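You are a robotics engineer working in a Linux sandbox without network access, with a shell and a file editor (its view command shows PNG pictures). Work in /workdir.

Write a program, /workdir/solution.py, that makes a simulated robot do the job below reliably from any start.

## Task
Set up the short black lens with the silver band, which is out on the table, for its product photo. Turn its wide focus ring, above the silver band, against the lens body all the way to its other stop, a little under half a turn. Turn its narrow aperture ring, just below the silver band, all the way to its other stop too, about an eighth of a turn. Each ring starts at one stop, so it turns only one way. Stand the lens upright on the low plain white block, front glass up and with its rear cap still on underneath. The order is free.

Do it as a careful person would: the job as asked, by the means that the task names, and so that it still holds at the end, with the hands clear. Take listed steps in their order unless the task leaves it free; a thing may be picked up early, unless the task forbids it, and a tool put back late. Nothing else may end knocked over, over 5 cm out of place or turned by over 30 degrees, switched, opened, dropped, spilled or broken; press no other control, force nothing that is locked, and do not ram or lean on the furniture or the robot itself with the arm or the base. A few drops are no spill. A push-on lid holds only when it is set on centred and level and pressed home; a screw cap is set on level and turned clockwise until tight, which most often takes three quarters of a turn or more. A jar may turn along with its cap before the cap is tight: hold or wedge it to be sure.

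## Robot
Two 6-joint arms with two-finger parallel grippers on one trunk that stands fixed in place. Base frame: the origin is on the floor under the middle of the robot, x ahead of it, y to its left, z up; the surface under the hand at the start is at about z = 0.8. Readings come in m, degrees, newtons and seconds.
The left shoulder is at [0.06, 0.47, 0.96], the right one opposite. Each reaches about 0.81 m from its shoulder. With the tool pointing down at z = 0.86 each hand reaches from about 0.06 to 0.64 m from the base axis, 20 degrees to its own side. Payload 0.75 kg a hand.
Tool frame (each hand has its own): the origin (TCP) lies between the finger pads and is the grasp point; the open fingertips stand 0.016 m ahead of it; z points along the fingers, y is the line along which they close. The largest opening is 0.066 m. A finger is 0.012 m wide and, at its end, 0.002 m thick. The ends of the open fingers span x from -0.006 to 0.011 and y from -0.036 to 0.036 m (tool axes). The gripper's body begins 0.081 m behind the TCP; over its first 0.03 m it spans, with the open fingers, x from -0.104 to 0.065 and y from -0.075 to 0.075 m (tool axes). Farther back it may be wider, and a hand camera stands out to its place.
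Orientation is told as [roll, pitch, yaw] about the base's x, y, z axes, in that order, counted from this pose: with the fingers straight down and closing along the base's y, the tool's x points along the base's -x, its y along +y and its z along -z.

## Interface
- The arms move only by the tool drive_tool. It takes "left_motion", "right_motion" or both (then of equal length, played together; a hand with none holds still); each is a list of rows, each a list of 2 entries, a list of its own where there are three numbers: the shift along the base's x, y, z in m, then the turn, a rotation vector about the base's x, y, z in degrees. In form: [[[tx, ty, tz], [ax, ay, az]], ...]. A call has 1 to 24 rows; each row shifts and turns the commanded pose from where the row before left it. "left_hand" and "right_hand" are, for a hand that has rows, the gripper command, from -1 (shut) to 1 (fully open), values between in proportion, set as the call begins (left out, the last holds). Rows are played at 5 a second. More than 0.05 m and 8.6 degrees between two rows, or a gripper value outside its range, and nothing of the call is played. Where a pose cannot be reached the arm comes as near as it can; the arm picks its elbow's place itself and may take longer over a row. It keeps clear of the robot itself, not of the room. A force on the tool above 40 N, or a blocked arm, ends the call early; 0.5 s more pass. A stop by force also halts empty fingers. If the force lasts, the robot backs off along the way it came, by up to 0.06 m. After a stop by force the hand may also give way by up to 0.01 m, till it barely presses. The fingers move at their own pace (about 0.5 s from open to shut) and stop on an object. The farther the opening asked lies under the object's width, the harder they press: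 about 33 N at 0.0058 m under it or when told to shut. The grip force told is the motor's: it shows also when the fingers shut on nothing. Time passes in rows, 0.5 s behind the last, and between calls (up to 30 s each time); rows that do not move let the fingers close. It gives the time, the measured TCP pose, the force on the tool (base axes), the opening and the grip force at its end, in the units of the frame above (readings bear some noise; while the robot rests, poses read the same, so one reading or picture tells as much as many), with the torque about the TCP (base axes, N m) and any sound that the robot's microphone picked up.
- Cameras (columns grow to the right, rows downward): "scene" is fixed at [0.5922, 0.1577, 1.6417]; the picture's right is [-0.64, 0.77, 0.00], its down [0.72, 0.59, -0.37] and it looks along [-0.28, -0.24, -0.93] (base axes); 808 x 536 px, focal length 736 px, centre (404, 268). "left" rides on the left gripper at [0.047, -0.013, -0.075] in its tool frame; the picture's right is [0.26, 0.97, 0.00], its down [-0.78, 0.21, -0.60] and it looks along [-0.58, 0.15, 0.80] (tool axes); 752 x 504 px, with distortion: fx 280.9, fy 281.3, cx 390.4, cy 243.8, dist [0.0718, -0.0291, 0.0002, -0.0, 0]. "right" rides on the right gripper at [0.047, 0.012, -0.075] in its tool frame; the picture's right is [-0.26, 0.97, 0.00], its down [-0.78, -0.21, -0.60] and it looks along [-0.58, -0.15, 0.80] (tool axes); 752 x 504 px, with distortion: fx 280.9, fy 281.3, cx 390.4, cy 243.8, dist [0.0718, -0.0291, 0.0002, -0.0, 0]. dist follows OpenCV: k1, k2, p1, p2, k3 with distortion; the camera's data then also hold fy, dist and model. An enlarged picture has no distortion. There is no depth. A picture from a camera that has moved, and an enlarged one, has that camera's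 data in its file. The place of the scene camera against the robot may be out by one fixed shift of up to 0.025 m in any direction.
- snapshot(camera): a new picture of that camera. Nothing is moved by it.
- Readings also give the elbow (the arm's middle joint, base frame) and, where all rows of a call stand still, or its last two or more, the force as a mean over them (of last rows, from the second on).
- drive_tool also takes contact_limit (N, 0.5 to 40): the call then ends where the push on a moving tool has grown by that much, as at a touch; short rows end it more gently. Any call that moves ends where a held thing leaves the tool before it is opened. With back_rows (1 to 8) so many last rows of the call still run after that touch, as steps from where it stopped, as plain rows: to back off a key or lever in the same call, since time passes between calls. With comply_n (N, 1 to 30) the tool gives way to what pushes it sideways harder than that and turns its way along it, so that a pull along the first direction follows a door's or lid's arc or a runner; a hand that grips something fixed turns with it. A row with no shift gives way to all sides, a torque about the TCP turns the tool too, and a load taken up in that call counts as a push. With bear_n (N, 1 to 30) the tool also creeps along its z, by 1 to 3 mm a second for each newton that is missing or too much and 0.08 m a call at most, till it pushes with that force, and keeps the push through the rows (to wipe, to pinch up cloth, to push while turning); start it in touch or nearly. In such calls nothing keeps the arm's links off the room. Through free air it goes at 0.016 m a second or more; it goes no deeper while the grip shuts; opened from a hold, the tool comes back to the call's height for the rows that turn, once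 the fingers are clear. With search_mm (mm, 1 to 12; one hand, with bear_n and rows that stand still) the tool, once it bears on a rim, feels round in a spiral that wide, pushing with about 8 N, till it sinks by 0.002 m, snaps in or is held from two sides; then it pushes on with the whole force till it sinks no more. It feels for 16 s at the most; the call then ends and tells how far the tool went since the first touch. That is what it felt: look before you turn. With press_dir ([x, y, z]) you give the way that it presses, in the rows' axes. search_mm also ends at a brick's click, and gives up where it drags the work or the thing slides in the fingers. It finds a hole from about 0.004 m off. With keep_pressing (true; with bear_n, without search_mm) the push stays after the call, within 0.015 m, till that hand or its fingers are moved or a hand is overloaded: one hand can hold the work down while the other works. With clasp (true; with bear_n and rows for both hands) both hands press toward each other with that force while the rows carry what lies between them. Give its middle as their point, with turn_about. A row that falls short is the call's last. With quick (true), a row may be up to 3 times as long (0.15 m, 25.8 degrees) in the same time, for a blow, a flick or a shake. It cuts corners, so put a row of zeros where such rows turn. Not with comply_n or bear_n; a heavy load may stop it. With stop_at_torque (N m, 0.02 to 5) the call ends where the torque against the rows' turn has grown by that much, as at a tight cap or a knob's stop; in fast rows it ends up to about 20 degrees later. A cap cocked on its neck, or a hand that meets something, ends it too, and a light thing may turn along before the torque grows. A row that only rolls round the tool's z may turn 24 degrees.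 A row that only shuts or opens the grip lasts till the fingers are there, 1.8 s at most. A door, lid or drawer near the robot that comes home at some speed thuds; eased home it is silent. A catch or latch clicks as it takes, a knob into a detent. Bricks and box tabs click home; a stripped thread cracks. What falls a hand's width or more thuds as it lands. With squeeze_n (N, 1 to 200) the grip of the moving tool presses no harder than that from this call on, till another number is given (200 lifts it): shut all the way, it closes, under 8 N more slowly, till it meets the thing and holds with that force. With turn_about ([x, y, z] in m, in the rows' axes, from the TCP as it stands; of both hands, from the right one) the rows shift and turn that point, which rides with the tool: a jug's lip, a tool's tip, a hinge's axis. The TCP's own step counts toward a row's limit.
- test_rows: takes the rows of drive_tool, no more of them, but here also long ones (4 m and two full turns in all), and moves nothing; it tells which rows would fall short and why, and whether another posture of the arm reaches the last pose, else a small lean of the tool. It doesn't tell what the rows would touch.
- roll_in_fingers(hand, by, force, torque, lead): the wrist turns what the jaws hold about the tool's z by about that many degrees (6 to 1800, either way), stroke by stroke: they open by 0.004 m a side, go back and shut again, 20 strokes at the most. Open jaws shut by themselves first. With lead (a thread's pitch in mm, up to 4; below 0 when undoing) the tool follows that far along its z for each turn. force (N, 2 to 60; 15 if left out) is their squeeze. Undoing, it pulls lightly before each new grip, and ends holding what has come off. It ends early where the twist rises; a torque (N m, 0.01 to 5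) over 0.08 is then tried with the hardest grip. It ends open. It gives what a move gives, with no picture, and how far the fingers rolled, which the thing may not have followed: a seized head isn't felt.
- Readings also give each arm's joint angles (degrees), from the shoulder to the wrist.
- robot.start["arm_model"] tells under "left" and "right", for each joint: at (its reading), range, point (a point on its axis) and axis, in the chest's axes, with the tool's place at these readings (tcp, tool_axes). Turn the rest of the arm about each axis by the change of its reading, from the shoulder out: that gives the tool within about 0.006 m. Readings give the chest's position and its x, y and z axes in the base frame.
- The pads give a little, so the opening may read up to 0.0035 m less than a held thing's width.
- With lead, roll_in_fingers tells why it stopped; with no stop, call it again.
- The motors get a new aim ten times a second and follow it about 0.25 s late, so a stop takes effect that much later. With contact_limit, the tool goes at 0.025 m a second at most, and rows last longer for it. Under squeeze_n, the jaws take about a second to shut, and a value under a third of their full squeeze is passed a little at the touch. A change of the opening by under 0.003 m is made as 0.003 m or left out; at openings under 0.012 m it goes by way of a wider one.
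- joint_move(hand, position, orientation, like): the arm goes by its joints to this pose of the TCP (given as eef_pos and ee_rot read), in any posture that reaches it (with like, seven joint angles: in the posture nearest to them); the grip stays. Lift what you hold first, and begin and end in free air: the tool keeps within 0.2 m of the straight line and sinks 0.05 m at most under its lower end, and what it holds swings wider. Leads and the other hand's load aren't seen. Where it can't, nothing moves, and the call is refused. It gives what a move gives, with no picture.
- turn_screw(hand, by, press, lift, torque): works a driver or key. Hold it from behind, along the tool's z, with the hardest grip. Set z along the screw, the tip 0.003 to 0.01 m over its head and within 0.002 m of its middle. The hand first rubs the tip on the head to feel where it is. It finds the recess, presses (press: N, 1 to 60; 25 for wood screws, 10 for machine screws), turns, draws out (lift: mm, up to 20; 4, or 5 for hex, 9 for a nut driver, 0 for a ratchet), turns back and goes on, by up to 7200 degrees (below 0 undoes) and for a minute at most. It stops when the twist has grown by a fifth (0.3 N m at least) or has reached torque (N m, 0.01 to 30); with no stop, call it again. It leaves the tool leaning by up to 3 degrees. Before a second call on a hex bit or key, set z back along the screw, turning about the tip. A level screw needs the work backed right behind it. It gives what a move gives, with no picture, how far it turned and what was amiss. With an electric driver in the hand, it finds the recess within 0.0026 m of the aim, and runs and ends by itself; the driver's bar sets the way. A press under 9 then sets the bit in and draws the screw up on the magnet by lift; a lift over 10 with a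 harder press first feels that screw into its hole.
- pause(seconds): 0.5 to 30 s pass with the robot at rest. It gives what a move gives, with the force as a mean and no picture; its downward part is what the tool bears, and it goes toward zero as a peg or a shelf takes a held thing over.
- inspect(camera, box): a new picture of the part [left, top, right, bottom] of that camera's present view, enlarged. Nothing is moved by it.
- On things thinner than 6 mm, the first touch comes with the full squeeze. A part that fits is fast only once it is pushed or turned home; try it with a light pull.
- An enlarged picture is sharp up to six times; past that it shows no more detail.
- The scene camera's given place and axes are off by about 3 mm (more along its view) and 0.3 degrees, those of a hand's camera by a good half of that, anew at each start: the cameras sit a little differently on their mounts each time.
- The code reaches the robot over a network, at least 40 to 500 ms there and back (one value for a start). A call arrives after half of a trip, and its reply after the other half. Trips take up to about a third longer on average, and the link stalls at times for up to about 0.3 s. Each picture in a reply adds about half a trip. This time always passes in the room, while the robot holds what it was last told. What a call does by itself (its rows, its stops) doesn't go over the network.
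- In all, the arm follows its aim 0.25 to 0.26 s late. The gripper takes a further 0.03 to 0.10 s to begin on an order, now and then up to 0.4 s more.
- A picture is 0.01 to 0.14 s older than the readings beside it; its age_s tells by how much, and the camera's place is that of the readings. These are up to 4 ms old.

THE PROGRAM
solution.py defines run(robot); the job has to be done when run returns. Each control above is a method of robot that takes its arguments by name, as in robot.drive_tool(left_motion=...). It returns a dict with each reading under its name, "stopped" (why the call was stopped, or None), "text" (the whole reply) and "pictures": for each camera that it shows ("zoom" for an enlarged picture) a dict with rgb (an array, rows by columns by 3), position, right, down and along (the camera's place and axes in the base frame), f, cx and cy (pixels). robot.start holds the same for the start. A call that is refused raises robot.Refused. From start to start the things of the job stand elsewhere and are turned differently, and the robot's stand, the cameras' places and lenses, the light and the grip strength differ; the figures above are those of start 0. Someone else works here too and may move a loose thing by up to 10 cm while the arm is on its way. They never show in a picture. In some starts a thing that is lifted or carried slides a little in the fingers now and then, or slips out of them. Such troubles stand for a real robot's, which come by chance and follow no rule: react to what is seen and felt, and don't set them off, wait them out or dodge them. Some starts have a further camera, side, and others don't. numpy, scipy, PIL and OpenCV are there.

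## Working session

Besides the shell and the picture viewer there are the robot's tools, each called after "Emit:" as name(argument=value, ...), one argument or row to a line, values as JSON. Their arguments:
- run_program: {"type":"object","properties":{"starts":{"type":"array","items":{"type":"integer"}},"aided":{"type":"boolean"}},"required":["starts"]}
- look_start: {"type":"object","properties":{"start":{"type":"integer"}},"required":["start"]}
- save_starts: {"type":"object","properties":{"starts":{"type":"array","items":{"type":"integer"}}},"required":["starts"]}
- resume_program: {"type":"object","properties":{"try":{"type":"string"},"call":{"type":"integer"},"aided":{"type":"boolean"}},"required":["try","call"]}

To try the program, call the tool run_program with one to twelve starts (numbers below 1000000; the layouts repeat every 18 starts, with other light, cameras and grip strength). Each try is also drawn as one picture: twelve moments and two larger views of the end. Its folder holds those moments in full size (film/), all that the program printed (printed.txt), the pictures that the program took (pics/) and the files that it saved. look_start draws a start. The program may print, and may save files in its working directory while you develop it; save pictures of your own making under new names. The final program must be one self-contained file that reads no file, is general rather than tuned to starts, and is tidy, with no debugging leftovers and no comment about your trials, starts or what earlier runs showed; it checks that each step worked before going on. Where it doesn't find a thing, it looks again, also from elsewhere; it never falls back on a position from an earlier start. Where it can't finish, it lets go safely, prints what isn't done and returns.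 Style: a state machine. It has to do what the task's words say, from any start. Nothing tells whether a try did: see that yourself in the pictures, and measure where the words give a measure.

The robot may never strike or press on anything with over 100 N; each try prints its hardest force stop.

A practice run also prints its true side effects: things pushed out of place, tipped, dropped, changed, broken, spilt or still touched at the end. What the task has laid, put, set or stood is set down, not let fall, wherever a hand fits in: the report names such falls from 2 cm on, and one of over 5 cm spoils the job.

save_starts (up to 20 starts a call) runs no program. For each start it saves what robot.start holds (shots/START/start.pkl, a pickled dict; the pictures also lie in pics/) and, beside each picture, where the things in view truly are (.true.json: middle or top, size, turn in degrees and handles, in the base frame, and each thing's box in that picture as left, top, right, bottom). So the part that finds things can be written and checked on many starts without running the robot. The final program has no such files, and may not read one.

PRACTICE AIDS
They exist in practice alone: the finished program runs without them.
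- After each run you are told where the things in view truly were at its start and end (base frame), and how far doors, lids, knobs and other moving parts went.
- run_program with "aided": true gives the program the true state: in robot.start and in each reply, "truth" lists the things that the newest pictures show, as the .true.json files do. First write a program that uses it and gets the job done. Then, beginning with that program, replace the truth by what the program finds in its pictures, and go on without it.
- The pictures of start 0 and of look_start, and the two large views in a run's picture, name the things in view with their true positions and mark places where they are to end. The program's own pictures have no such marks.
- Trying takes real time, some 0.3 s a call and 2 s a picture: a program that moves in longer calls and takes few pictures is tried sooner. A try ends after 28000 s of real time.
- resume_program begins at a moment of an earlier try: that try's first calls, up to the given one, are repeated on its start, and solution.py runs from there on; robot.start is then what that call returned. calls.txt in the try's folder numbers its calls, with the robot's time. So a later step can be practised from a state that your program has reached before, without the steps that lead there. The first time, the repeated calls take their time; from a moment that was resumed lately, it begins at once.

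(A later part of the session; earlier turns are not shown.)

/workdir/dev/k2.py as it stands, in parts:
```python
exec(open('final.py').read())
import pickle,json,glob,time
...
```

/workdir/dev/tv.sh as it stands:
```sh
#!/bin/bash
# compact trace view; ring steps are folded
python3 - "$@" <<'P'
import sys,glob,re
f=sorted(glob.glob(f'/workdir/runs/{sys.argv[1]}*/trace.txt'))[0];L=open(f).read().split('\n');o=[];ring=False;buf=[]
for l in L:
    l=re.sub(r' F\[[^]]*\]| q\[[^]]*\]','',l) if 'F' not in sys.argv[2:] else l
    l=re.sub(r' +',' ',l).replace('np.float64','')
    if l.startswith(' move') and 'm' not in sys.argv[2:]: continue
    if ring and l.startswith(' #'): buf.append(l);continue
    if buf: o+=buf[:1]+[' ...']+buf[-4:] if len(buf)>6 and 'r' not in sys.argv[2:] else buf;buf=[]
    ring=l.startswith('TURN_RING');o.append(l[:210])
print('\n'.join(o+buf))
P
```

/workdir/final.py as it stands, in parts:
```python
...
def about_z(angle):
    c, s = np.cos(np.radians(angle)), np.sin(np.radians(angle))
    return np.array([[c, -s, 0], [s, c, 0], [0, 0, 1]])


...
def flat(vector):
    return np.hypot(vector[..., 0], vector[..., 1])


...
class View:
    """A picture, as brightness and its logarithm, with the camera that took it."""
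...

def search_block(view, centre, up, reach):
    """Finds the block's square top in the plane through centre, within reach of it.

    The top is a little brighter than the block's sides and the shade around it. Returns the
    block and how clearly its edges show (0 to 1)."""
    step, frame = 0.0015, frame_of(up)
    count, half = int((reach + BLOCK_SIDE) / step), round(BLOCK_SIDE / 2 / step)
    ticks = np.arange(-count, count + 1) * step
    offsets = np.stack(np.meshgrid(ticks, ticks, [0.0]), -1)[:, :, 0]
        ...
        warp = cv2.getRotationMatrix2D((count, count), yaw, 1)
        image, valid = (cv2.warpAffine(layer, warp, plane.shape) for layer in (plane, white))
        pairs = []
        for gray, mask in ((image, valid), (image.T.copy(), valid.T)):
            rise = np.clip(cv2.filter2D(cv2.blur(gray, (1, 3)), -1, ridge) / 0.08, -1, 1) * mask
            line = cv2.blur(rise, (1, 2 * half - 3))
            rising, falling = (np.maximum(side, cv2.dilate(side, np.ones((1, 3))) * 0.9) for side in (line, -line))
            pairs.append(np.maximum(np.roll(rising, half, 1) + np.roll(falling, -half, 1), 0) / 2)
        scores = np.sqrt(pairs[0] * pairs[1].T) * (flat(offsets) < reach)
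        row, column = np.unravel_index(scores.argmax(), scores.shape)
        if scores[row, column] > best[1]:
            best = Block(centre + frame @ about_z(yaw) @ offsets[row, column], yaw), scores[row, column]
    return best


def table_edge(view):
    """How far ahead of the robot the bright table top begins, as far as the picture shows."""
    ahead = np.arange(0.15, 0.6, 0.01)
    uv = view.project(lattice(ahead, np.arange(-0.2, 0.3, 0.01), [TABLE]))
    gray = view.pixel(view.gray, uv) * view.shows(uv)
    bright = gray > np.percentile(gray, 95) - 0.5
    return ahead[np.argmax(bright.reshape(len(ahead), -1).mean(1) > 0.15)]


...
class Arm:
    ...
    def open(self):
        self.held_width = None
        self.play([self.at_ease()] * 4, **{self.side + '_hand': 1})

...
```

```bash
cd /workdir; dev/tv.sh 014_start0 | head -60; echo ......; dev/tv.sh 014_start7 | head -45
```

```text
cal [ 0.4 -0.3 -1.9] 1.0 [-0.2 0.3 -2.2] 0.9838709677419355
SURVEY
 #1 4s joint r n0 p[ 357.7 -201. 1019.1] Tz -0.02 -0.09 w 66.0 66.0 cap[0.49, 0.09, 0.806] y-90.0 t0 foc 0.0 ap 0.0
 #2 5s joint l n0 p[ 289. 215.1 1060.4] Tz 0.01 -0.08 w 66.0 66.0 cap[0.49, 0.09, 0.806] y-90.0 t0 foc 0.0 ap 0.0
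 search_block v1 top[500. -78. 840.] yaw 60 share 0.90 [0.509, -0.076, 0.82]
 search_lens v2 foot[478.1 87.1 805.4] tilt[1.3 0.6] share 0.98 cap[0.49, 0.09, 0.806] y-90.0 t0 foc 0.0 ap 0.0
FETCH
TAKE left -42.471 70
 #4 13s drive l n16 p[457.3 107.3 968.2] Tz 0.02 0.01 w 66.0 66.0 cap[0.49, 0.09, 0.806] y-90.0 t0 foc 0.0 ap 0.0
 track_lens v3 foot[491.1 89.4 800.8] tilt[-0.9 0.2] share 0.95 cap[0.49, 0.09, 0.806] y-90.0 t0 foc 0.0 ap 0.0
 #6 17s drive l n13 p[482.4 95.6 918.8] Tz 0.04 0.03 w 66.0 66.0 cap[0.49, 0.09, 0.806] y-90.0 t0 foc 0.0 ap 0.0
 track_lens v4 foot[491. 89.8 800.8] tilt[-0.9 0.2] share 0.92 cap[0.49, 0.09, 0.806] y-90.0 t0 foc 0.0 ap 0.0
 #8 22s drive l n13 p[488.4 89.7 896.3] Tz 0.05 0.04 w 66.0 66.0 cap[0.49, 0.09, 0.806] y-90.0 t0 foc 0.0 ap 0.0
 track_lens v5 foot[491. 89.7 800.8] tilt[-0.9 0.2] share 0.88 cap[0.49, 0.09, 0.806] y-90.0 t0 foc 0.0 ap 0.0
 #10 25s drive l n6 p[489.1 90.3 896.6] Tz 0.05 0.00 w 59.4 66.0 -1 cap[0.49, 0.09, 0.806] y-90.0 t0 foc 0.0 ap 0.0
 #11 27s drive l n6 p[489. 90.3 896.5] Tz -0.01 0.04 w 59.1 66.0 -1 cap[0.49, 0.09, 0.806] y-90.0 t0 foc 0.0 ap 0.0
TRANSFER left [0.42, 0.1, 0.8] 0.8 -3.306
BRING left 0.013
 #12 30s drive l n10 p[489.2 90.6 907.9] Tz -0.07 0.02 w 59.1 66.0 cap[0.49, 0.09, 0.817] y-90.0 t0 foc -0.0 ap -0.0
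 track_lens v6 foot[491. 90.1 812.5] tilt[-0.8 0.1] share 0.87 cap[0.49, 0.09, 0.817] y-90.0 t0 foc -0.0 ap -0.0
BRING left 0.013 [0.42, 0.1, 0.8] -3.306
 #14 34s drive l n21 p[452.8 93. 915.5] Tz 0.00 0.03 w 0.0 66.0 stopped in row 8 (left hand): the held thing left the tool; the commanded pose is now the measured one cap[0.47, 0.095, 0.806] y-89.0 t0 foc 0.0 a
LET_GO
 #15 36s drive r n4 p[ 356.8 -202.5 1020.1] Tz -0.01 0.00 w 0.0 66.0 1 cap[0.47, 0.095, 0.806] y-89.0 t0 foc 0.0 ap 0.0
 #16 37s drive l n4 p[453.2 93.3 916. ] Tz -0.03 -0.04 w 65.7 66.0 1 cap[0.47, 0.095, 0.806] y-89.0 t0 foc 0.0 ap 0.0
 #17 41s drive l n13 p[454.7 92.1 961.3] Tz 0.03 -0.06 w 65.7 66.0 cap[0.47, 0.095, 0.806] y-89.0 t0 foc 0.0 ap 0.0
 #18 44s drive l n10 p[455.6 92.7 957.7] Tz 0.02 -0.01 w 65.7 66.0 cap[0.47, 0.095, 0.806] y-89.0 t0 foc 0.0 ap 0.0
 #19 46s joint l n0 p[ 291.5 214.6 1060.7] Tz -0.02 -0.04 w 65.7 66.0 cap[0.47, 0.095, 0.806] y-89.0 t0 foc 0.0 ap 0.0
SURVEY
 search_block v7 top[500. -78. 840.] yaw 60 share 0.92 [0.509, -0.076, 0.82]
 search_lens v8 foot[457.9 92.2 803. ] tilt[ 0.8 -0.1] share 0.99 cap[0.47, 0.095, 0.806] y-89.0 t0 foc 0.0 ap 0.0
HOLD
TAKE left 60 90
 #21 53s drive l n14 p[414.6 125.7 997.9] Tz -0.05 -0.02 w 65.7 66.0 cap[0.47, 0.095, 0.806] y-89.0 t0 foc 0.0 ap 0.0
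 #22 56s drive l n13 p[458. 91.3 973.3] Tz 0.03 -0.03 w 65.7 66.0 cap[0.47, 0.095, 0.806] y-89.0 t0 foc 0.0 ap 0.0
 track_lens v9 foot[470.4 94.5 801.2] tilt[-0.7 -1.1] share 1.00 cap[0.47, 0.095, 0.806] y-89.0 t0 foc 0.0 ap 0.0
 #24 61s drive l n13 p[470.4 92.2 922.5] Tz 0.04 0.01 w 65.7 66.0 cap[0.47, 0.095, 0.806] y-89.0 t0 foc 0.0 ap 0.0
 track_lens v10 foot[470. 95. 800.6] tilt[-0.1 -0.7] share 0.89 cap[0.47, 0.095, 0.806] y-89.0 t0 foc 0.0 ap 0.0
 #26 65s drive l n14 p[470.5 96.1 894.3] Tz 0.02 -0.01 w 65.7 66.0 cap[0.47, 0.095, 0.806] y-89.0 t0 foc 0.0 ap 0.0
 track_lens v11 foot[469.9 94.9 800.6] tilt[-0.1 -0.6] share 0.89 cap[0.47, 0.095, 0.806] y-89.0 t0 foc 0.0 ap 0.0
 #28 68s drive l n6 p[470.8 96.1 894.8] Tz 0.00 -0.02 w 59.4 66.0 -1 cap[0.47, 0.095, 0.806] y-89.0 t0 foc 0.0 ap 0.0
 #29 71s drive l n6 p[470.6 96.2 895.4] Tz 0.03 -0.05 w 59.1 66.0 -1 cap[0.47, 0.095, 0.806] y-89.0 t0 foc 0.0 ap 0.0
TRANSFER left [0.42, 0.1, 0.8] 0.8
BRING left 0.013
 #30 74s drive l n10 p[469.4 94.9 906.2] Tz 0.02 -0.02 w 59.1 66.0 cap[0.47, 0.095, 0.806] y-89.0 t0 foc 0.0 ap 0.0
 track_lens v12 foot[468.5 93. 812. ] tilt[ 0.2 -0. ] share 0.87 cap[0.47, 0.095, 0.806] y-89.0 t0 foc 0.0 ap 0.0
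BRING left 0.013 [0.42, 0.1, 0.8] 0.0
 #32 79s drive l n20 p[421.4 102.4 909. ] Tz 0.02 -0.03 w 59.1 66.0 cap[0.47, 0.095, 0.806] y-89.0 t0 foc 0.0 ap 0.0
 track_lens v13 foot[420.9 99.8 814.5] tilt[-0.2 0.3] share 0.88 cap[0.47, 0.095, 0.806] y-89.0 t0 foc 0.0 ap 0.0
PINCH
 #34 82s drive l n3 p[421.3 102.5 909.3] Tz 0.02 0.00 w 59.1 66.0 cap[0.47, 0.095, 0.806] y-89.0 t0 foc 0.0 ap 0.0
BRING left 0.028
 #35 85s drive l n10 p[421.9 102.5 922.8] Tz -0.03 -0.01 w 59.1 66.0 cap[0.47, 0.095, 0.806] y-89.0 t0 foc 0.0 ap 0.0
 track_lens v14 foot[421.7 99.5 828.3] tilt[-0.2 0.4] share 0.89 cap[0.47, 0.095, 0.806] y-89.0 t0 foc 0.0 ap 0.0
 #37 90s drive r n18 p[361.6 51.3 860. ] Tz 0.06 0.12 w 59.1 66.0 cap[0.47, 0.095, 0.806] y-89.0 t0 foc 0.0 ap 0.0
 track_lens v15 foot[415.1 110.6 834.6] tilt[-2.2 -0.8] share 0.75 cap[0.421, 0.1, 0.833] y-89.0 t1 foc 0.0 ap 0.0
 #39 94s drive r n12 p[385.2 85.3 858.7] Tz -0.01 0.03 w 59.1 66.0 cap[0.421, 0.1, 0.834] y-89.0 t1 foc 0.0 ap 0.0
 #40 97s drive r n9 p[386.8 86.8 865.2] Tz -0.03 -0.07 w 59.1 66.0 cap[0.421, 0.1, 0.834] y-89.0 t1 foc 0.0 ap 0.0
 #41 100s drive r n9 p[386. 85.4 858.4] Tz 0.02 -0.19 w 59.1 66.0 cap[0.421, 0.1, 0.834] y-89.0 t1 foc 0.0 ap 0.0
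 #42 103s drive r n9 p[387.2 86.5 861.3] Tz -0.01 -0.11 w 59.1 66.0 cap[0.421, 0.1, 0.834] y-89.0 t1 foc 0.0 ap 0.0
......
cal [-0.4 0.3 1.1] 0.8709677419354839 [ 1. 2.1 -0.9] 0.7580645161290323
SURVEY
 #1 4s joint r n0 p[ 358.9 -200.4 1018.7] Tz 0.00 -0.08 w 66.0 66.0 cap[0.54, 0.04, 0.806] y-90.0 t0 foc 0.0 ap 0.0
 #2 5s joint l n0 p[ 289.2 213.8 1060.4] Tz 0.03 -0.06 w 66.0 66.0 cap[0.54, 0.04, 0.806] y-90.0 t0 foc 0.0 ap 0.0
 search_block v1 top[ 586.3 -117.6 840. ] yaw 6 share 0.82 [0.573, -0.118, 0.82]
 search_lens v2 foot[547.2 45.4 762.9] tilt[ 0.2 -3.7] share 0.80 cap[0.54, 0.04, 0.806] y-90.0 t0 foc 0.0 ap 0.0
FETCH
TAKE left -40.951 50
 #4 11s drive l n18 p[508.9 81.9 954.1] Tz -0.05 -0.04 w 66.0 66.0 cap[0.54, 0.04, 0.806] y-90.0 t0 foc 0.0 ap 0.0
 track_lens v3 foot[542.5 34.5 805.8] tilt[-1.7 2.2] share 0.93 cap[0.54, 0.04, 0.806] y-90.0 t0 foc 0.0 ap 0.0
 #6 14s drive l n9 p[497.4 75.2 960.8] Tz -0.01 -0.03 w 66.0 66.0 cap[0.54, 0.04, 0.806] y-90.0 t0 foc 0.0 ap 0.0
 track_lens v4 foot[542.1 34.8 806. ] tilt[-1.5 1.9] share 0.93 cap[0.54, 0.04, 0.806] y-90.0 t0 foc 0.0 ap 0.0
 #8 18s drive l n13 p[523.7 52.5 918.8] Tz -0.04 -0.06 w 66.0 66.0 cap[0.54, 0.04, 0.806] y-90.0 t0 foc 0.0 ap 0.0
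 track_lens v5 foot[541.5 35.9 805.4] tilt[-1.4 1.8] share 0.91 cap[0.54, 0.04, 0.806] y-90.0 t0 foc 0.0 ap 0.0
 #10 21s drive l n14 p[535.1 41.6 898.4] Tz -0.02 -0.05 w 66.0 66.0 cap[0.54, 0.04, 0.806] y-90.0 t0 foc 0.0 ap 0.0
 track_lens v6 foot[541.3 36.3 805.1] tilt[-1.4 1.8] share 0.94 cap[0.54, 0.04, 0.806] y-90.0 t0 foc 0.0 ap 0.0
 #12 24s drive l n6 p[535.2 41.9 898.4] Tz 0.00 -0.03 w 59.5 66.0 -1 cap[0.54, 0.04, 0.806] y-90.0 t0 foc -0.0 ap -0.0
 #13 26s drive l n6 p[535.1 41.9 898.5] Tz -0.01 -0.04 w 59.5 66.0 -1 cap[0.54, 0.04, 0.806] y-90.0 t0 foc 0.0 ap 0.0
TRANSFER left [0.44, 0.11, 0.8] 0.8 -27.516
BRING left 0.013
 #14 29s drive l n10 p[535.6 42.7 907.5] Tz 0.07 -0.04 w 59.2 66.0 cap[0.54, 0.041, 0.815] y-90.0 t0 foc 0.0 ap 0.0
 track_lens v7 foot[541.1 37.8 813.9] tilt[-1.5 1.5] share 0.87 cap[0.54, 0.041, 0.815] y-90.0 t0 foc -0.0 ap -0.0
BRING left 0.013 [0.44, 0.11, 0.8] -27.516
 #16 32s drive l n15 p[496.3 73.6 916.8] Tz 0.01 0.01 w 0.0 66.0 stopped in row 10 (left hand): the held thing left the tool; the commanded pose is now the measured one cap[0.513, 0.059, 0.806] y-97.0 t0 foc 0.
LET_GO
 #17 33s drive r n4 p[ 357.6 -202.1 1019.9] Tz 0.03 0.06 w 0.0 66.0 1 cap[0.513, 0.059, 0.806] y-97.0 t0 foc 0.0 ap 0.0
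 #18 35s drive l n4 p[496.3 72.5 917.9] Tz -0.01 0.08 w 65.6 66.0 1 cap[0.513, 0.059, 0.806] y-97.0 t0 foc 0.0 ap 0.0
 #19 38s drive l n13 p[497.7 68.9 965.3] Tz -0.13 0.07 w 65.6 66.0 cap[0.513, 0.059, 0.806] y-97.0 t0 foc 0.0 ap 0.0
 #20 41s drive l n10 p[496.4 71.9 957.5] Tz 0.07 0.06 w 65.6 66.0 cap[0.513, 0.059, 0.806] y-97.0 t0 foc 0.0 ap 0.0
 #21 42s joint l n0 p[ 291.1 213.8 1060.5] Tz -0.04 0.06 w 65.6 66.0 cap[0.513, 0.059, 0.806] y-97.0 t0 foc 0.0 ap 0.0
SURVEY
 search_block v8 top[ 586.3 -117.6 840. ] yaw 6 share 0.81 [0.573, -0.118, 0.82]
 search_lens v9 foot[525.9 62.6 809.6] tilt[ 0.9 -0. ] share 1.00 cap[0.513, 0.059, 0.806] y-97.0 t0 foc 0.0 ap 0.0
FETCH
TAKE left -41.218 60
 #23 48s drive l n17 p[493.1 90.1 964.1] Tz 0.01 0.10 w 65.6 66.0 cap[0.513, 0.059, 0.806] y-97.0 t0 foc 0.0 ap 0.0
 track_lens v10 foot[514.4 52.4 804.7] tilt[-1.4 1.9] share 0.95 cap[0.513, 0.059, 0.806] y-97.0 t0 foc 0.0 ap 0.0
 #25 51s drive l n9 p[479.8 83. 968.1] Tz 0.01 0.05 w 65.6 66.0 cap[0.513, 0.059, 0.806] y-97.0 t0 foc 0.0 ap 0.0
 track_lens v11 foot[514.7 52.4 804.9] tilt[-1.6 2. ] share 0.95 cap[0.513, 0.059, 0.806] y-97.0 t0 foc 0.0 ap 0.0
 #27 54s drive l n13 p[500.1 66.5 919.1] Tz 0.04 0.04 w 65.6 66.0 cap[0.513, 0.059, 0.806] y-97.0 t0 foc 0.0 ap 0.0
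 track_lens v12 foot[513.9 54. 804.4] tilt[-1.5 1.9] share 0.89 cap[0.513, 0.059, 0.806] y-97.0 t0 foc 0.0 ap 0.0
 #29 58s drive l n13 p[509.7 59.4 900.5] Tz -0.03 0.03 w 65.6 66.0 cap[0.513, 0.059, 0.806] y-97.0 t0 foc 0.0 ap 0.0
 track_lens v13 foot[513.8 54.5 804.5] tilt[-1.4 1.9] share 0.88 cap[0.513, 0.059, 0.806] y-97.0 t0 foc 0.0 ap 0.0
 #31 61s drive l n6 p[509.7 59.3 900.7] Tz 0.03 0.03 w 59.8 66.0 -1 cap[0.513, 0.059, 0.806] y-97.0 t0 foc 0.0 ap 0.0
 #32 62s drive l n6 p[509.8 59.3 900.7] Tz -0.03 0.02 w 59.5 66.0 -1 cap[0.512, 0.059, 0.806] y-97.0 t0 foc 0.0 ap 0.0Exception ignored on flushing sys.stdout:
BrokenPipeError: [Errno 32] Broken pipe
```

View /workdir/runs/014_start7/film.png

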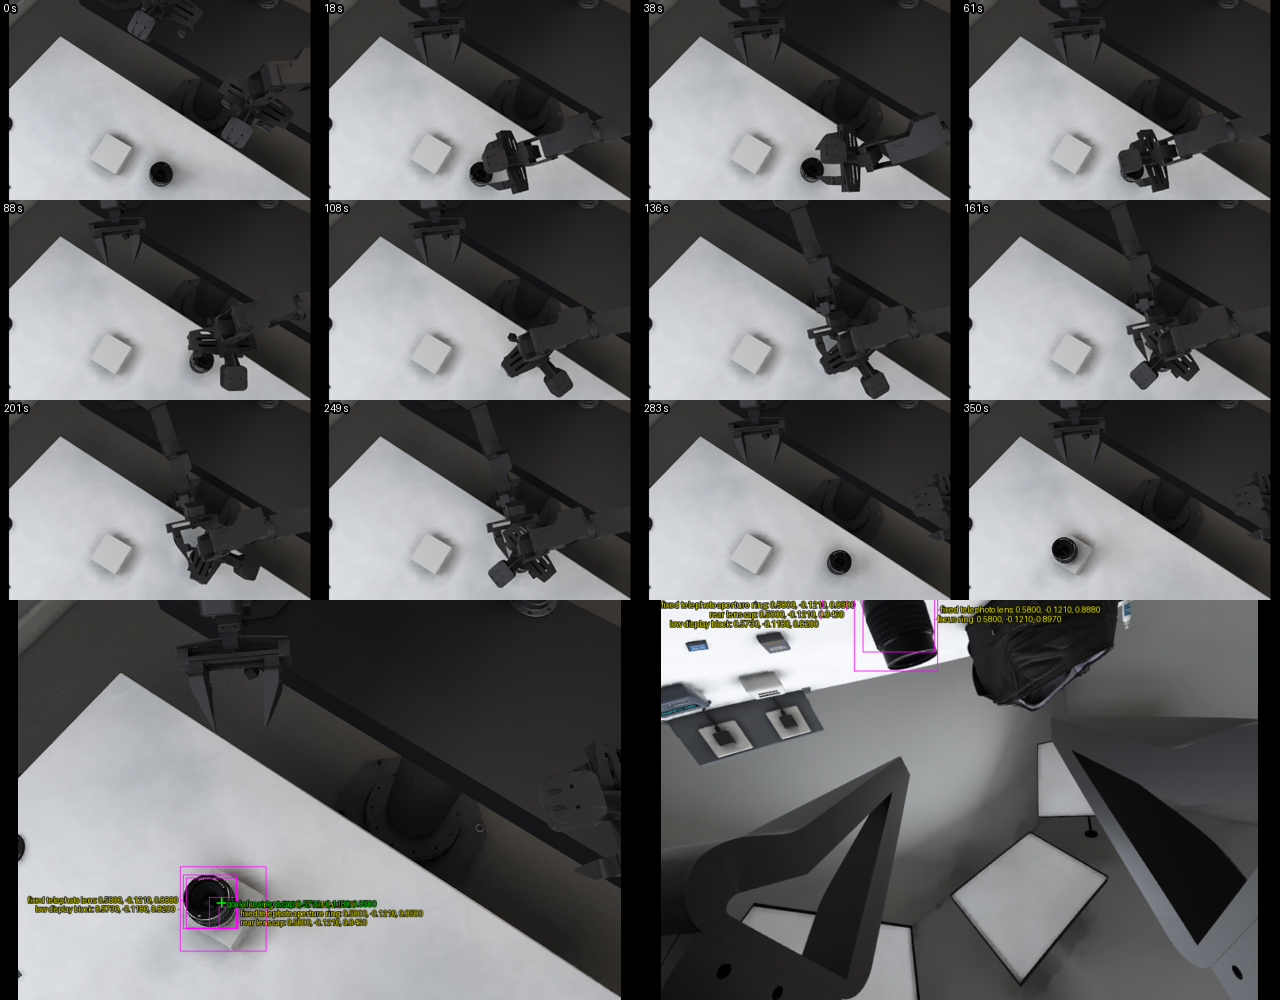

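```bash
cd /workdir; for r in 014_start0 014_start4 014_start7; do echo "== $r"; dev/tv.sh $r F | awk '/^PUT_BACK/{f=1} f' | sed 's/ foc [-0-9.]* ap [-0-9.]*//; s/Tz [-0-9.]* [-0-9.]* //; s/ q\[[^]]*\]//' | cut -c1-150 | awk '/^CARRY/{f=1} f'; done
```

```text
== 014_start0
CARRY
TAKE right 43.498 20
 #154 310s drive r n17 p[339.5 34.6 892.7] F[ 1.4 4.2 -3.8] w 66.0 66.0 cap[0.423, 0.106, 0.806] y156.0 t0
 track_lens v26 foot[418.7 118.3 806.1] tilt[-1.4 -0.9] share 0.78 cap[0.423, 0.106, 0.806] y156.0 t0
 #156 315s drive r n14 p[381.9 82.1 896.8] F[-0.8 -1.7 -3.5] w 66.0 66.0 cap[0.423, 0.106, 0.806] y156.0 t0
 track_lens v27 foot[417. 115.3 804.5] tilt[-0.2 -0.7] share 0.75 cap[0.423, 0.106, 0.806] y156.0 t0
 #158 320s drive r n16 p[410.7 107.3 894.4] F[ 2.3 0.8 -3.8] w 66.0 66.0 cap[0.423, 0.106, 0.806] y156.0 t0
 track_lens v28 foot[417.4 113.6 804.4] tilt[-0.5 -0.5] share 0.59 cap[0.423, 0.106, 0.806] y156.0 t0
 #160 324s drive r n6 p[410.8 107.2 894.8] F[ 0.7 0.3 -0.4] w 66.0 59.7 -1 cap[0.423, 0.106, 0.806] y156.0 t0
 #161 326s drive r n6 p[410.2 107.9 894.8] F[-0.2 -0.9 -0.2] w 66.0 59.1 -1 cap[0.423, 0.106, 0.806] y156.0 t0
TRANSFER right [0.506, -0.068, 0.844] 0.84 -16.805
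BRING right 0.053
 #162 330s drive r n15 p[409.8 107.3 946.3] F[-3.1 -4.1 -6.9] w 66.0 59.1 cap[0.423, 0.106, 0.806] y156.0 t0
 track_lens v29 foot[414.1 113. 855.6] tilt[2. 0.5] share 0.50 cap[0.423, 0.106, 0.806] y156.0 t0
BRING right 0.013 [0.506, -0.068, 0.844] -16.805
 #164 335s drive r n13 p[479.6 -27.9 944.6] F[ 10.2 15.3 -10.9] w 66.0 59.1 cap[0.423, 0.106, 0.806] y156.0 t0
 #165 339s drive r n12 p[501.7 -70.2 949.8] F[ 2.5 3.3 -5.8] w 66.0 59.1 cap[0.423, 0.106, 0.806] y156.0 t0
 track_lens v30 foot[509.4 -65.7 859.3] tilt[-0.1 -0.2] share 0.60 cap[0.423, 0.106, 0.806] y156.0 t0
PLACE
 #167 344s drive l n14 p[ 387.3 81.1 1039.4] F[-3.9 4.9 -4.8] w 66.0 59.1 cap[0.423, 0.106, 0.806] y156.0 t0
 track_lens v31 foot[513.5 -77.2 854.9] tilt[-1.4 0.9] share 0.89 cap[0.513, -0.074, 0.86] y139.0 t1
 search_block v32 top[509.3 -76. 839.8] yaw 54 share 0.34 [0.509, -0.076, 0.82]
SET_DOWN right
 #169 347s drive r n9 p[500.8 -70.7 941.5] F[-0.8 0.1 -5.4] w 66.0 59.1 cap[0.511, -0.075, 0.852] y139.0 t1
 #170 349s drive r n2 p[500.7 -69.6 940.6] F[-2.7 -2.2 1.5] w 66.0 59.1 cap[0.512, -0.073, 0.852] y139.0 t1
 #171 350s drive r n2 p[501.1 -69.2 936. ] F[0.1 0.1 3.6] w 66.0 59.1 cap[0.512, -0.073, 0.847] y139.0 t1
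 #172 351s drive r n2 p[501.4 -68.8 935.5] F[0.2 2. 4.1] w 66.0 59.1 cap[0.513, -0.072, 0.846] y139.0 t1
 #173 353s drive r n2 p[501.6 -68.7 935.3] F[1.6 1.2 4.9] w 66.0 59.1 cap[0.514, -0.072, 0.846] y139.0 t1
 #174 355s drive r n4 p[501.8 -69.3 935.4] F[ 2.4 2.9 -3.9] w 66.0 66.0 1 cap[0.514, -0.073, 0.846] y139.0 t0
 #175 358s drive r n15 p[501.2 -69.7 990.7] F[1.7 1. 0.1] w 66.0 66.0 cap[0.514, -0.073, 0.846] y139.0 t0
 #176 362s drive r n12 p[ 430.4 -104.6 1022.8] F[0.3 0.8 1.1] w 66.0 66.0 cap[0.514, -0.073, 0.846] y139.0 t0
CHECK
 track_lens v33 foot[514.7 -76.3 840.2] tilt[-2.1 1.6] share 0.99 cap[0.514, -0.073, 0.846] y139.0 t0
 search_block v34 top[508.9 -74. 840. ] yaw 54 share 0.36 [0.509, -0.076, 0.82]
 #178 365s joint r n0 p[ 358. -201. 1019.1] F[ 7.2 8.7 -2.9] w 66.0 66.0 cap[0.514, -0.073, 0.846] y139.0 t0
 #179 367s joint l n0 p[ 289.5 212.8 1061.5] F[ 8.3 -11.4 5.2] w 66.0 66.0 cap[0.514, -0.073, 0.846] y139.0 t0

== 014_start4
CARRY
TAKE right 41.636 20
 #146 256s drive r n18 p[366.9 44.8 892.9] F[ 3.7 8.7 -1.7] w 65.9 65.9 cap[0.436, 0.104, 0.806] y126.0 t0
 track_lens v23 foot[437.2 104.8 802.6] tilt[-0.6 -0.2] share 0.84 cap[0.436, 0.104, 0.806] y126.0 t0
 #148 260s drive r n12 p[400.6 71.3 895.9] F[ 4.1 8. -2.8] w 65.9 65.9 cap[0.436, 0.104, 0.806] y126.0 t0
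 track_lens v24 foot[435.7 103.8 801.8] tilt[ 0.2 -0. ] share 0.78 cap[0.436, 0.104, 0.806] y126.0 t0
 #150 265s drive r n16 p[429.5 98.4 893.2] F[ 5.8 7.4 -1.9] w 65.9 65.9 cap[0.436, 0.104, 0.806] y126.0 t0
 track_lens v25 foot[435.3 102.7 802.1] tilt[0.1 0.2] share 0.53 cap[0.436, 0.104, 0.806] y126.0 t0
 #152 269s drive r n6 p[429.5 98. 892.8] F[-0.4 0.4 -1. ] w 65.9 59.5 -1 cap[0.436, 0.104, 0.806] y125.0 t0
 #153 271s drive r n6 p[429.5 98.1 893. ] F[ 1.3 3.7 -0.1] w 65.9 59.3 -1 cap[0.436, 0.104, 0.806] y126.0 t0
TRANSFER right [0.552, 0.018, 0.842] 0.84 -11.819
BRING right 0.053
 #154 274s drive r n15 p[429. 99.3 947.7] F[ 1.9 3.2 -5.3] w 65.9 59.3 cap[0.435, 0.106, 0.861] y126.0 t1
 track_lens v26 foot[432.6 103.8 856.9] tilt[2.1 0.3] share 0.58 cap[0.435, 0.106, 0.861] y126.0 t1
BRING right 0.013 [0.552, 0.018, 0.842] -11.819
 #156 280s drive r n21 p[547.8 15.1 946. ] F[ 3.6 3. -4.9] w 65.9 59.3 cap[0.555, 0.022, 0.86] y114.0 t1
 track_lens v27 foot[552.7 18.9 854.9] tilt[2.2 0.1] share 0.59 cap[0.555, 0.021, 0.86] y114.0 t1
PLACE
 #158 285s drive l n13 p[ 413. 148.2 1039. ] F[-0.6 1.6 -3.2] w 65.9 59.3 cap[0.555, 0.021, 0.86] y114.0 t1
 track_lens v28 foot[558.4 28.9 841.3] tilt[ 0.3 -0.3] share 0.86 cap[0.555, 0.021, 0.86] y114.0 t1
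 search_block v29 top[554.2 32.5 828.6] yaw 84 share 0.34 [0.552, 0.02, 0.82]
SET_DOWN right
 #160 288s drive r n9 p[547.4 14. 939.5] F[-2.7 -3. -6.1] w 65.9 59.3 cap[0.554, 0.02, 0.853] y114.0 t1
 #161 290s drive r n2 p[547.5 15. 940.7] F[1.6 1.5 0.9] w 65.9 59.3 cap[0.555, 0.022, 0.854] y114.0 t1
 #162 291s drive r n2 p[547.1 14.9 933.8] F[-1.8 -1.5 1.2] w 65.9 59.3 cap[0.554, 0.021, 0.847] y114.0 t1
 #163 292s drive r n2 p[547.3 15. 932.9] F[0.9 0.8 3.2] w 65.9 59.3 cap[0.555, 0.022, 0.846] y114.0 t1
 #164 293s drive r n2 p[547.5 15.1 932.6] F[-0.3 -2.1 1.7] w 65.9 59.3 cap[0.555, 0.021, 0.846] y114.0 t1
 #165 295s drive r n4 p[547.8 14.4 932.9] F[ 0.4 0.6 -2.6] w 65.9 65.9 1 cap[0.555, 0.021, 0.846] y114.0 t0
 #166 299s drive r n16 p[548.4 14.1 993.8] F[ 6.9 7.9 -1.1] w 65.9 65.9 cap[0.555, 0.021, 0.846] y114.0 t0
 #167 302s drive r n12 p[ 478.7 -26.4 1023.1] F[ 1.9 2.8 -1.9] w 65.9 65.9 cap[0.555, 0.021, 0.846] y114.0 t0
CHECK
 track_lens v30 foot[557.7 28.5 827.1] tilt[0. 0.7] share 0.99 cap[0.555, 0.021, 0.846] y114.0 t0
 search_block v31 top[553.7 32.2 827. ] yaw 81 share 0.28 [0.552, 0.02, 0.82]
 #169 305s joint r n0 p[ 357.6 -200.6 1019.6] F[ 8.1 9.2 -2.8] w 65.9 65.9 cap[0.555, 0.021, 0.846] y114.0 t0
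 #170 306s joint l n0 p[ 292.1 214.5 1061.1] F[ 10.4 -11.2 4.8] w 65.9 65.9 cap[0.555, 0.021, 0.846] y114.0 t0

== 014_start7
CARRY
TAKE right 40.479 20
 #177 288s drive r n18 p[387.4 50.2 893.5] F[ 0.5 0.7 -1.5] w 66.0 66.0 cap[0.451, 0.111, 0.806] y128.0 t0
 track_lens v34 foot[445.9 118. 803.8] tilt[-3.6 2. ] share 0.75 cap[0.451, 0.111, 0.806] y128.0 t0
 #179 291s drive r n9 p[364.5 56.3 898.4] F[-0.6 -4. -1.6] w 66.0 66.0 cap[0.451, 0.111, 0.806] y128.0 t0
 track_lens v35 foot[446.8 118.3 806.3] tilt[-3.8 1.3] share 0.78 cap[0.451, 0.111, 0.806] y128.0 t0
 #181 295s drive r n13 p[404.6 88.1 897.7] F[-0.5 -0.9 -2.2] w 66.0 66.0 cap[0.451, 0.111, 0.806] y128.0 t0
 track_lens v36 foot[446.4 115.1 803. ] tilt[-2.7 1.7] share 0.62 cap[0.451, 0.111, 0.806] y128.0 t0
 #183 299s drive r n16 p[434.5 111.1 890.2] F[ 2.4 6. -3.2] w 66.0 66.0 cap[0.451, 0.111, 0.806] y128.0 t0
 #184 302s drive r n9 p[436. 112.5 897.1] F[ 1.6 2.6 -1.3] w 66.0 66.0 cap[0.451, 0.111, 0.806] y128.0 t0
 #185 304s drive r n9 p[434.5 111.6 891. ] F[-0.4 1.2 -1.3] w 66.0 66.0 cap[0.451, 0.111, 0.806] y128.0 t0
 track_lens v37 foot[446.1 112.2 801.3] tilt[-2.9 1.9] share 0.53 cap[0.451, 0.111, 0.806] y128.0 t0
 #187 307s drive r n9 p[435.3 107.8 890.9] F[ 1.2 2.1 -0.9] w 66.0 66.0 cap[0.451, 0.111, 0.806] y128.0 t0
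 #188 310s drive r n9 p[433.5 108.7 889.6] F[-4. -6.3 -1. ] w 66.0 66.0 cap[0.451, 0.111, 0.806] y128.0 t0
 track_lens v38 foot[446.6 113. 800.8] tilt[-3.2 1.7] share 0.54 cap[0.451, 0.111, 0.806] y128.0 t0
 #190 313s drive r n6 p[433.6 109. 890.1] F[-3.7 -5.6 0.2] w 66.0 59.8 -1 cap[0.451, 0.111, 0.806] y128.0 t0
 #191 315s drive r n6 p[433.6 109. 890.1] F[1. 2.1 0.6] w 66.0 59.5 -1 cap[0.451, 0.111, 0.806] y128.0 t0
TRANSFER right [0.571, -0.118, 0.841] 0.84 -21.608
BRING right 0.053
 #192 318s drive r n15 p[432.8 110.2 941.8] F[-0.9 -0.3 -6.6] w 66.0 59.5 cap[0.451, 0.111, 0.806] y128.0 t0
 track_lens v39 foot[444.3 113.6 853.7] tilt[-1.3 2.1] share 0.52 cap[0.451, 0.111, 0.806] y128.0 t0
BRING right 0.013 [0.571, -0.118, 0.841] -21.608
 #194 323s drive r n15 p[519.1 -44.6 936.5] F[ 13.3 16.9 -11.8] w 66.0 59.5 cap[0.451, 0.111, 0.806] y128.0 t0
 #195 326s drive r n15 p[ 559.9 -116.7 941.6] F[ 6. 7. -5.5] w 66.0 59.5 cap[0.451, 0.111, 0.806] y128.0 t0
 track_lens v40 foot[ 573.4 -117.4 853.9] tilt[-2. 2.3] share 0.58 cap[0.451, 0.111, 0.806] y128.0 t0
PLACE
 #197 331s drive l n16 p[ 434.9 40.7 1041.2] F[-10.5 8.9 -7.8] w 66.0 59.5 cap[0.451, 0.111, 0.806] y128.0 t0
 track_lens v41 foot[ 580. -131.8 856. ] tilt[-1.5 3.1] share 0.87 cap[0.577, -0.121, 0.853] y106.0 t1
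 search_block v42 top[ 580.1 -128.1 842.6] yaw 3 share 0.39 [0.573, -0.118, 0.82]
SET_DOWN right
 #199 334s drive r n9 p[ 560.1 -118.2 936.1] F[ 0.1 -0.1 -5.9] w 66.0 59.5 cap[0.577, -0.122, 0.848] y106.0 t1
 #200 335s drive r n2 p[ 560. -116.8 934.6] F[-0.4 -0.7 2.3] w 66.0 59.5 cap[0.577, -0.121, 0.847] y106.0 t1
 #201 336s drive r n2 p[ 560.7 -116.7 934.3] F[0.2 0.8 4.8] w 66.0 59.5 cap[0.579, -0.12, 0.846] y106.0 t1
 #202 337s drive r n2 p[ 561.2 -116.9 934.1] F[2. 1.1 5.5] w 66.0 59.5 cap[0.58, -0.121, 0.846] y106.0 t1
 #203 338s drive r n4 p[ 560.9 -116.5 934.3] F[ 7. 6.9 -0.6] w 66.0 66.0 1 cap[0.58, -0.121, 0.846] y106.0 t0
 #204 342s drive r n15 p[ 560.5 -116.5 993.1] F[-0.8 -0.7 -1.7] w 66.0 66.0 cap[0.58, -0.121, 0.846] y106.0 t0
 #205 345s drive r n12 p[ 484.1 -142. 1022.8] F[ 1.8 -1.3 -1.9] w 66.0 66.0 cap[0.58, -0.121, 0.846] y106.0 t0
CHECK
 track_lens v43 foot[ 583.1 -132.1 848. ] tilt[-2.2 3.5] share 0.98 cap[0.58, -0.121, 0.846] y106.0 t0
 search_block v44 top[ 576.6 -123.4 847.2] yaw 3 share 0.37 [0.573, -0.118, 0.82]
 #207 348s joint r n0 p[ 359. -200.7 1018.8] F[ 8.8 10.3 -3.7] w 66.0 66.0 cap[0.58, -0.121, 0.846] y106.0 t0
 #208 350s joint l n0 p[ 290.5 213.3 1061.2] F[ 8.6 -12.3 4.5] w 66.0 66.0 cap[0.58, -0.121, 0.846] y106.0 t0
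```

```bash
cd /workdir; grep -h -A60 "^PLACE" runs/014*/trace.txt | grep search_block | cut -c1-120; python3 - <<'P'
import cv2,numpy as np,re,glob
ims=[]
for r in('014_start0','014_start4','014_start7','014_start10'):
    t=open(f'/workdir/runs/{r}/trace.txt').read();t=t[t.index('PLACE'):]
    n=re.findall(r'search_block v(\d+)',t)
    ims.append(cv2.imread(f'/workdir/runs/{r}/v{int(n[0]):03d}.jpg'))
cv2.imwrite('/workdir/pics/a.jpg',np.vstack([np.hstack(ims[:2]),np.hstack(ims[2:])]))
P
```

```text
 search_block v32 top[509.3 -76.  839.8] yaw 54 share 0.34 [0.509, -0.076, 0.82]
 search_block v34 top[508.9 -74.  840. ] yaw 54 share 0.36 [0.509, -0.076, 0.82]
 search_block v36 top[ 538.7 -109.   827.6] yaw 30 share 0.47 [0.539, -0.118, 0.82]
 search_block v38 top[ 538.8 -109.8  827.3] yaw 30 share 0.38 [0.539, -0.118, 0.82]
 search_block v31 top[463.6   9.  838.9] yaw 42 share 0.33 [0.471, 0.009, 0.82]
 search_block v33 top[463.7   7.7 837.9] yaw 42 share 0.27 [0.471, 0.009, 0.82]
 search_block v32 top[ 454.9 -109.7  843.4] yaw 54 share 0.44 [0.452, -0.107, 0.82]
 search_block v35 top[ 454.6 -109.   842.8] yaw 54 share 0.37 [0.452, -0.107, 0.82]
 search_block v37 top[ 456.  -107.4  844. ] yaw 54 share 0.35 [0.452, -0.107, 0.82]
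 search_block v29 top[554.2  32.5 828.6] yaw 84 share 0.34 [0.552, 0.02, 0.82]
 search_block v31 top[553.7  32.2 827. ] yaw 81 share 0.28 [0.552, 0.02, 0.82]
 search_block v42 top[ 580.1 -128.1  842.6] yaw 3 share 0.39 [0.573, -0.118, 0.82]
 search_block v44 top[ 576.6 -123.4  847.2] yaw 3 share 0.37 [0.573, -0.118, 0.82]
```

View /workdir/pics/a.jpg

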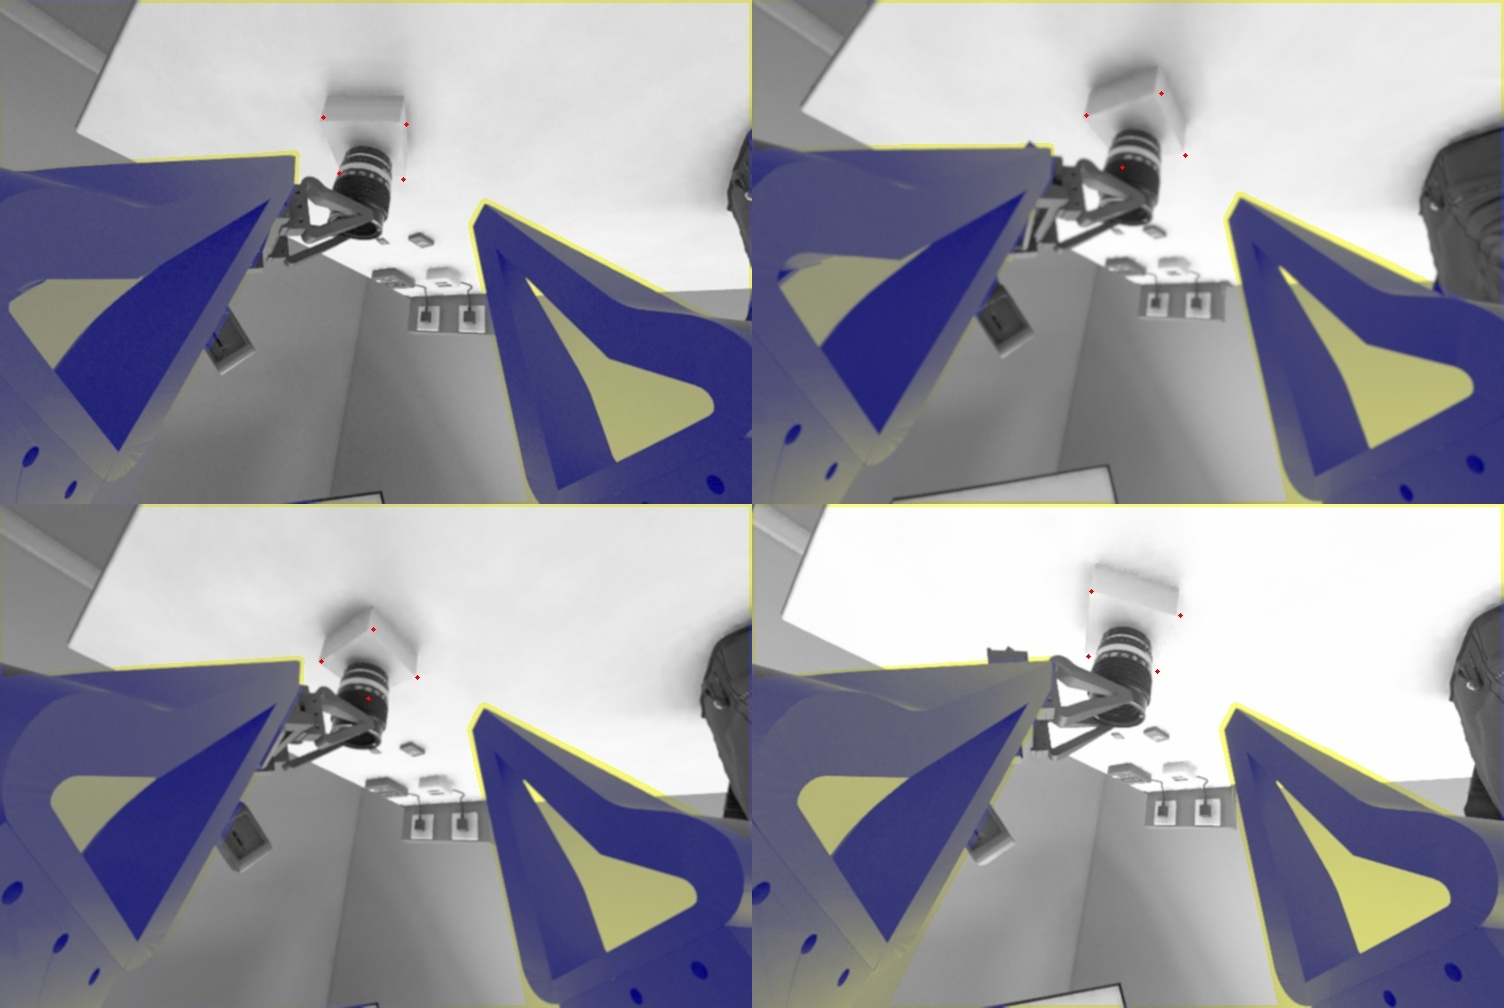

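```bash
cd /workdir; cat > dev/fl.py <<'P'
exec(open('final.py').read())
import pickle,glob
np.set_printoptions(precision=1,suppress=True,linewidth=200)
def load(run):
    for name,n,d,a,k,res in pickle.load(open(run+'/fits.pkl','rb')):
        v=View.__new__(View);v.__dict__.update(d);v.light=d['light'].astype('float32');v.gray=np.log(v.light);v.clear=np.unpackbits(d['clear'])[:v.light.size].reshape(v.light.shape)
        yield name,n,v,a,k,res
P
cat > dev/b1.py <<'P'
exec(open('dev/fl.py').read())
src=open('final.py').read();i=src.index('def search_block');k=src.index('def table_edge')
exec(src[i:k].replace('def search_block(view, centre, up, reach)','def sb2(view, centre, up, reach, not_at)').replace("* (flat(offsets) < reach)","* (flat(offsets) < reach)*(flat(centre+offsets@(frame@about_z(yaw)).T-not_at)>0.012)"))
for run in sorted(glob.glob('runs/014*')):
    for name,n,v,a,k,res in load(run):
        if name=='search_block':
            b,s=sb2(v,*a,res[0][0]);print(run,n,a[2],'%.2f'%res[1],'second %.2f'%s,(b.top-res[0][0])*1e3)
P
python3 dev/b1.py
```

```text
runs/014_start0 1 0.32 0.90 second 0.26 [ 40.1 102.4   0. ]
runs/014_start0 7 0.32 0.92 second 0.26 [ 22.2 110.2   0. ]
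runs/014_start0 24 0.32 0.92 second 0.23 [-82.9  79.1   0. ]
runs/014_start0 32 0.15 0.34 second 0.19 [32.9 71.4 -0.3]
runs/014_start0 34 0.15 0.36 second 0.19 [29.3 79.  -1.1]
runs/014_start1 1 0.32 1.00 second 0.25 [ 33.5 112.5   0. ]
runs/014_start1 25 0.32 1.00 second 0.19 [ 78.4 342.8   0. ]
runs/014_start1 36 0.15 0.47 second 0.27 [-7.5 13.   0.2]
runs/014_start1 38 0.15 0.38 second 0.32 [-7.5 13.  -0. ]
runs/014_start10 1 0.32 0.99 second 0.29 [-85.4  52.3   0. ]
runs/014_start10 21 0.32 1.00 second 0.32 [-108.8   17.4    0. ]
runs/014_start10 31 0.15 0.33 second 0.30 [-15.1  16.7  -0.4]
runs/014_start10 33 0.15 0.27 second 0.26 [-10.   11.1  -0.3]
runs/014_start2 1 0.32 0.97 second 0.21 [ 27.9 109.2   0. ]
runs/014_start2 21 0.32 0.97 second 0.22 [ 19.5 116.5   0. ]
runs/014_start2 32 0.15 0.44 second 0.27 [-12.1   8.8  -0.8]
runs/014_start2 35 0.15 0.37 second 0.26 [-12.1   8.8  -0.7]
runs/014_start2 37 0.15 0.35 second 0.25 [-12.1   8.8  -0.8]
runs/014_start4 1 0.32 0.78 second 0.27 [-87.1  71.    0. ]
runs/014_start4 21 0.32 0.82 second 0.37 [-105.8   -6.4    0. ]
runs/014_start4 29 0.15 0.34 second 0.18 [ 1.2 13.   0.1]
runs/014_start4 31 0.15 0.28 second 0.15 [  8.3 115.5  -1.5]
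runs/014_start7 1 0.32 0.82 second 0.24 [ 39.1 109.6   0. ]
runs/014_start7 8 0.32 0.81 second 0.21 [  9.8 120.9   0. ]
runs/014_start7 32 0.32 0.81 second 0.17 [-12.2 113.4   0. ]
runs/014_start7 42 0.15 0.39 second 0.28 [ 0.8 13.5 -0.7]
runs/014_start7 44 0.15 0.37 second 0.32 [-0.3 13.2 -0.8]
```

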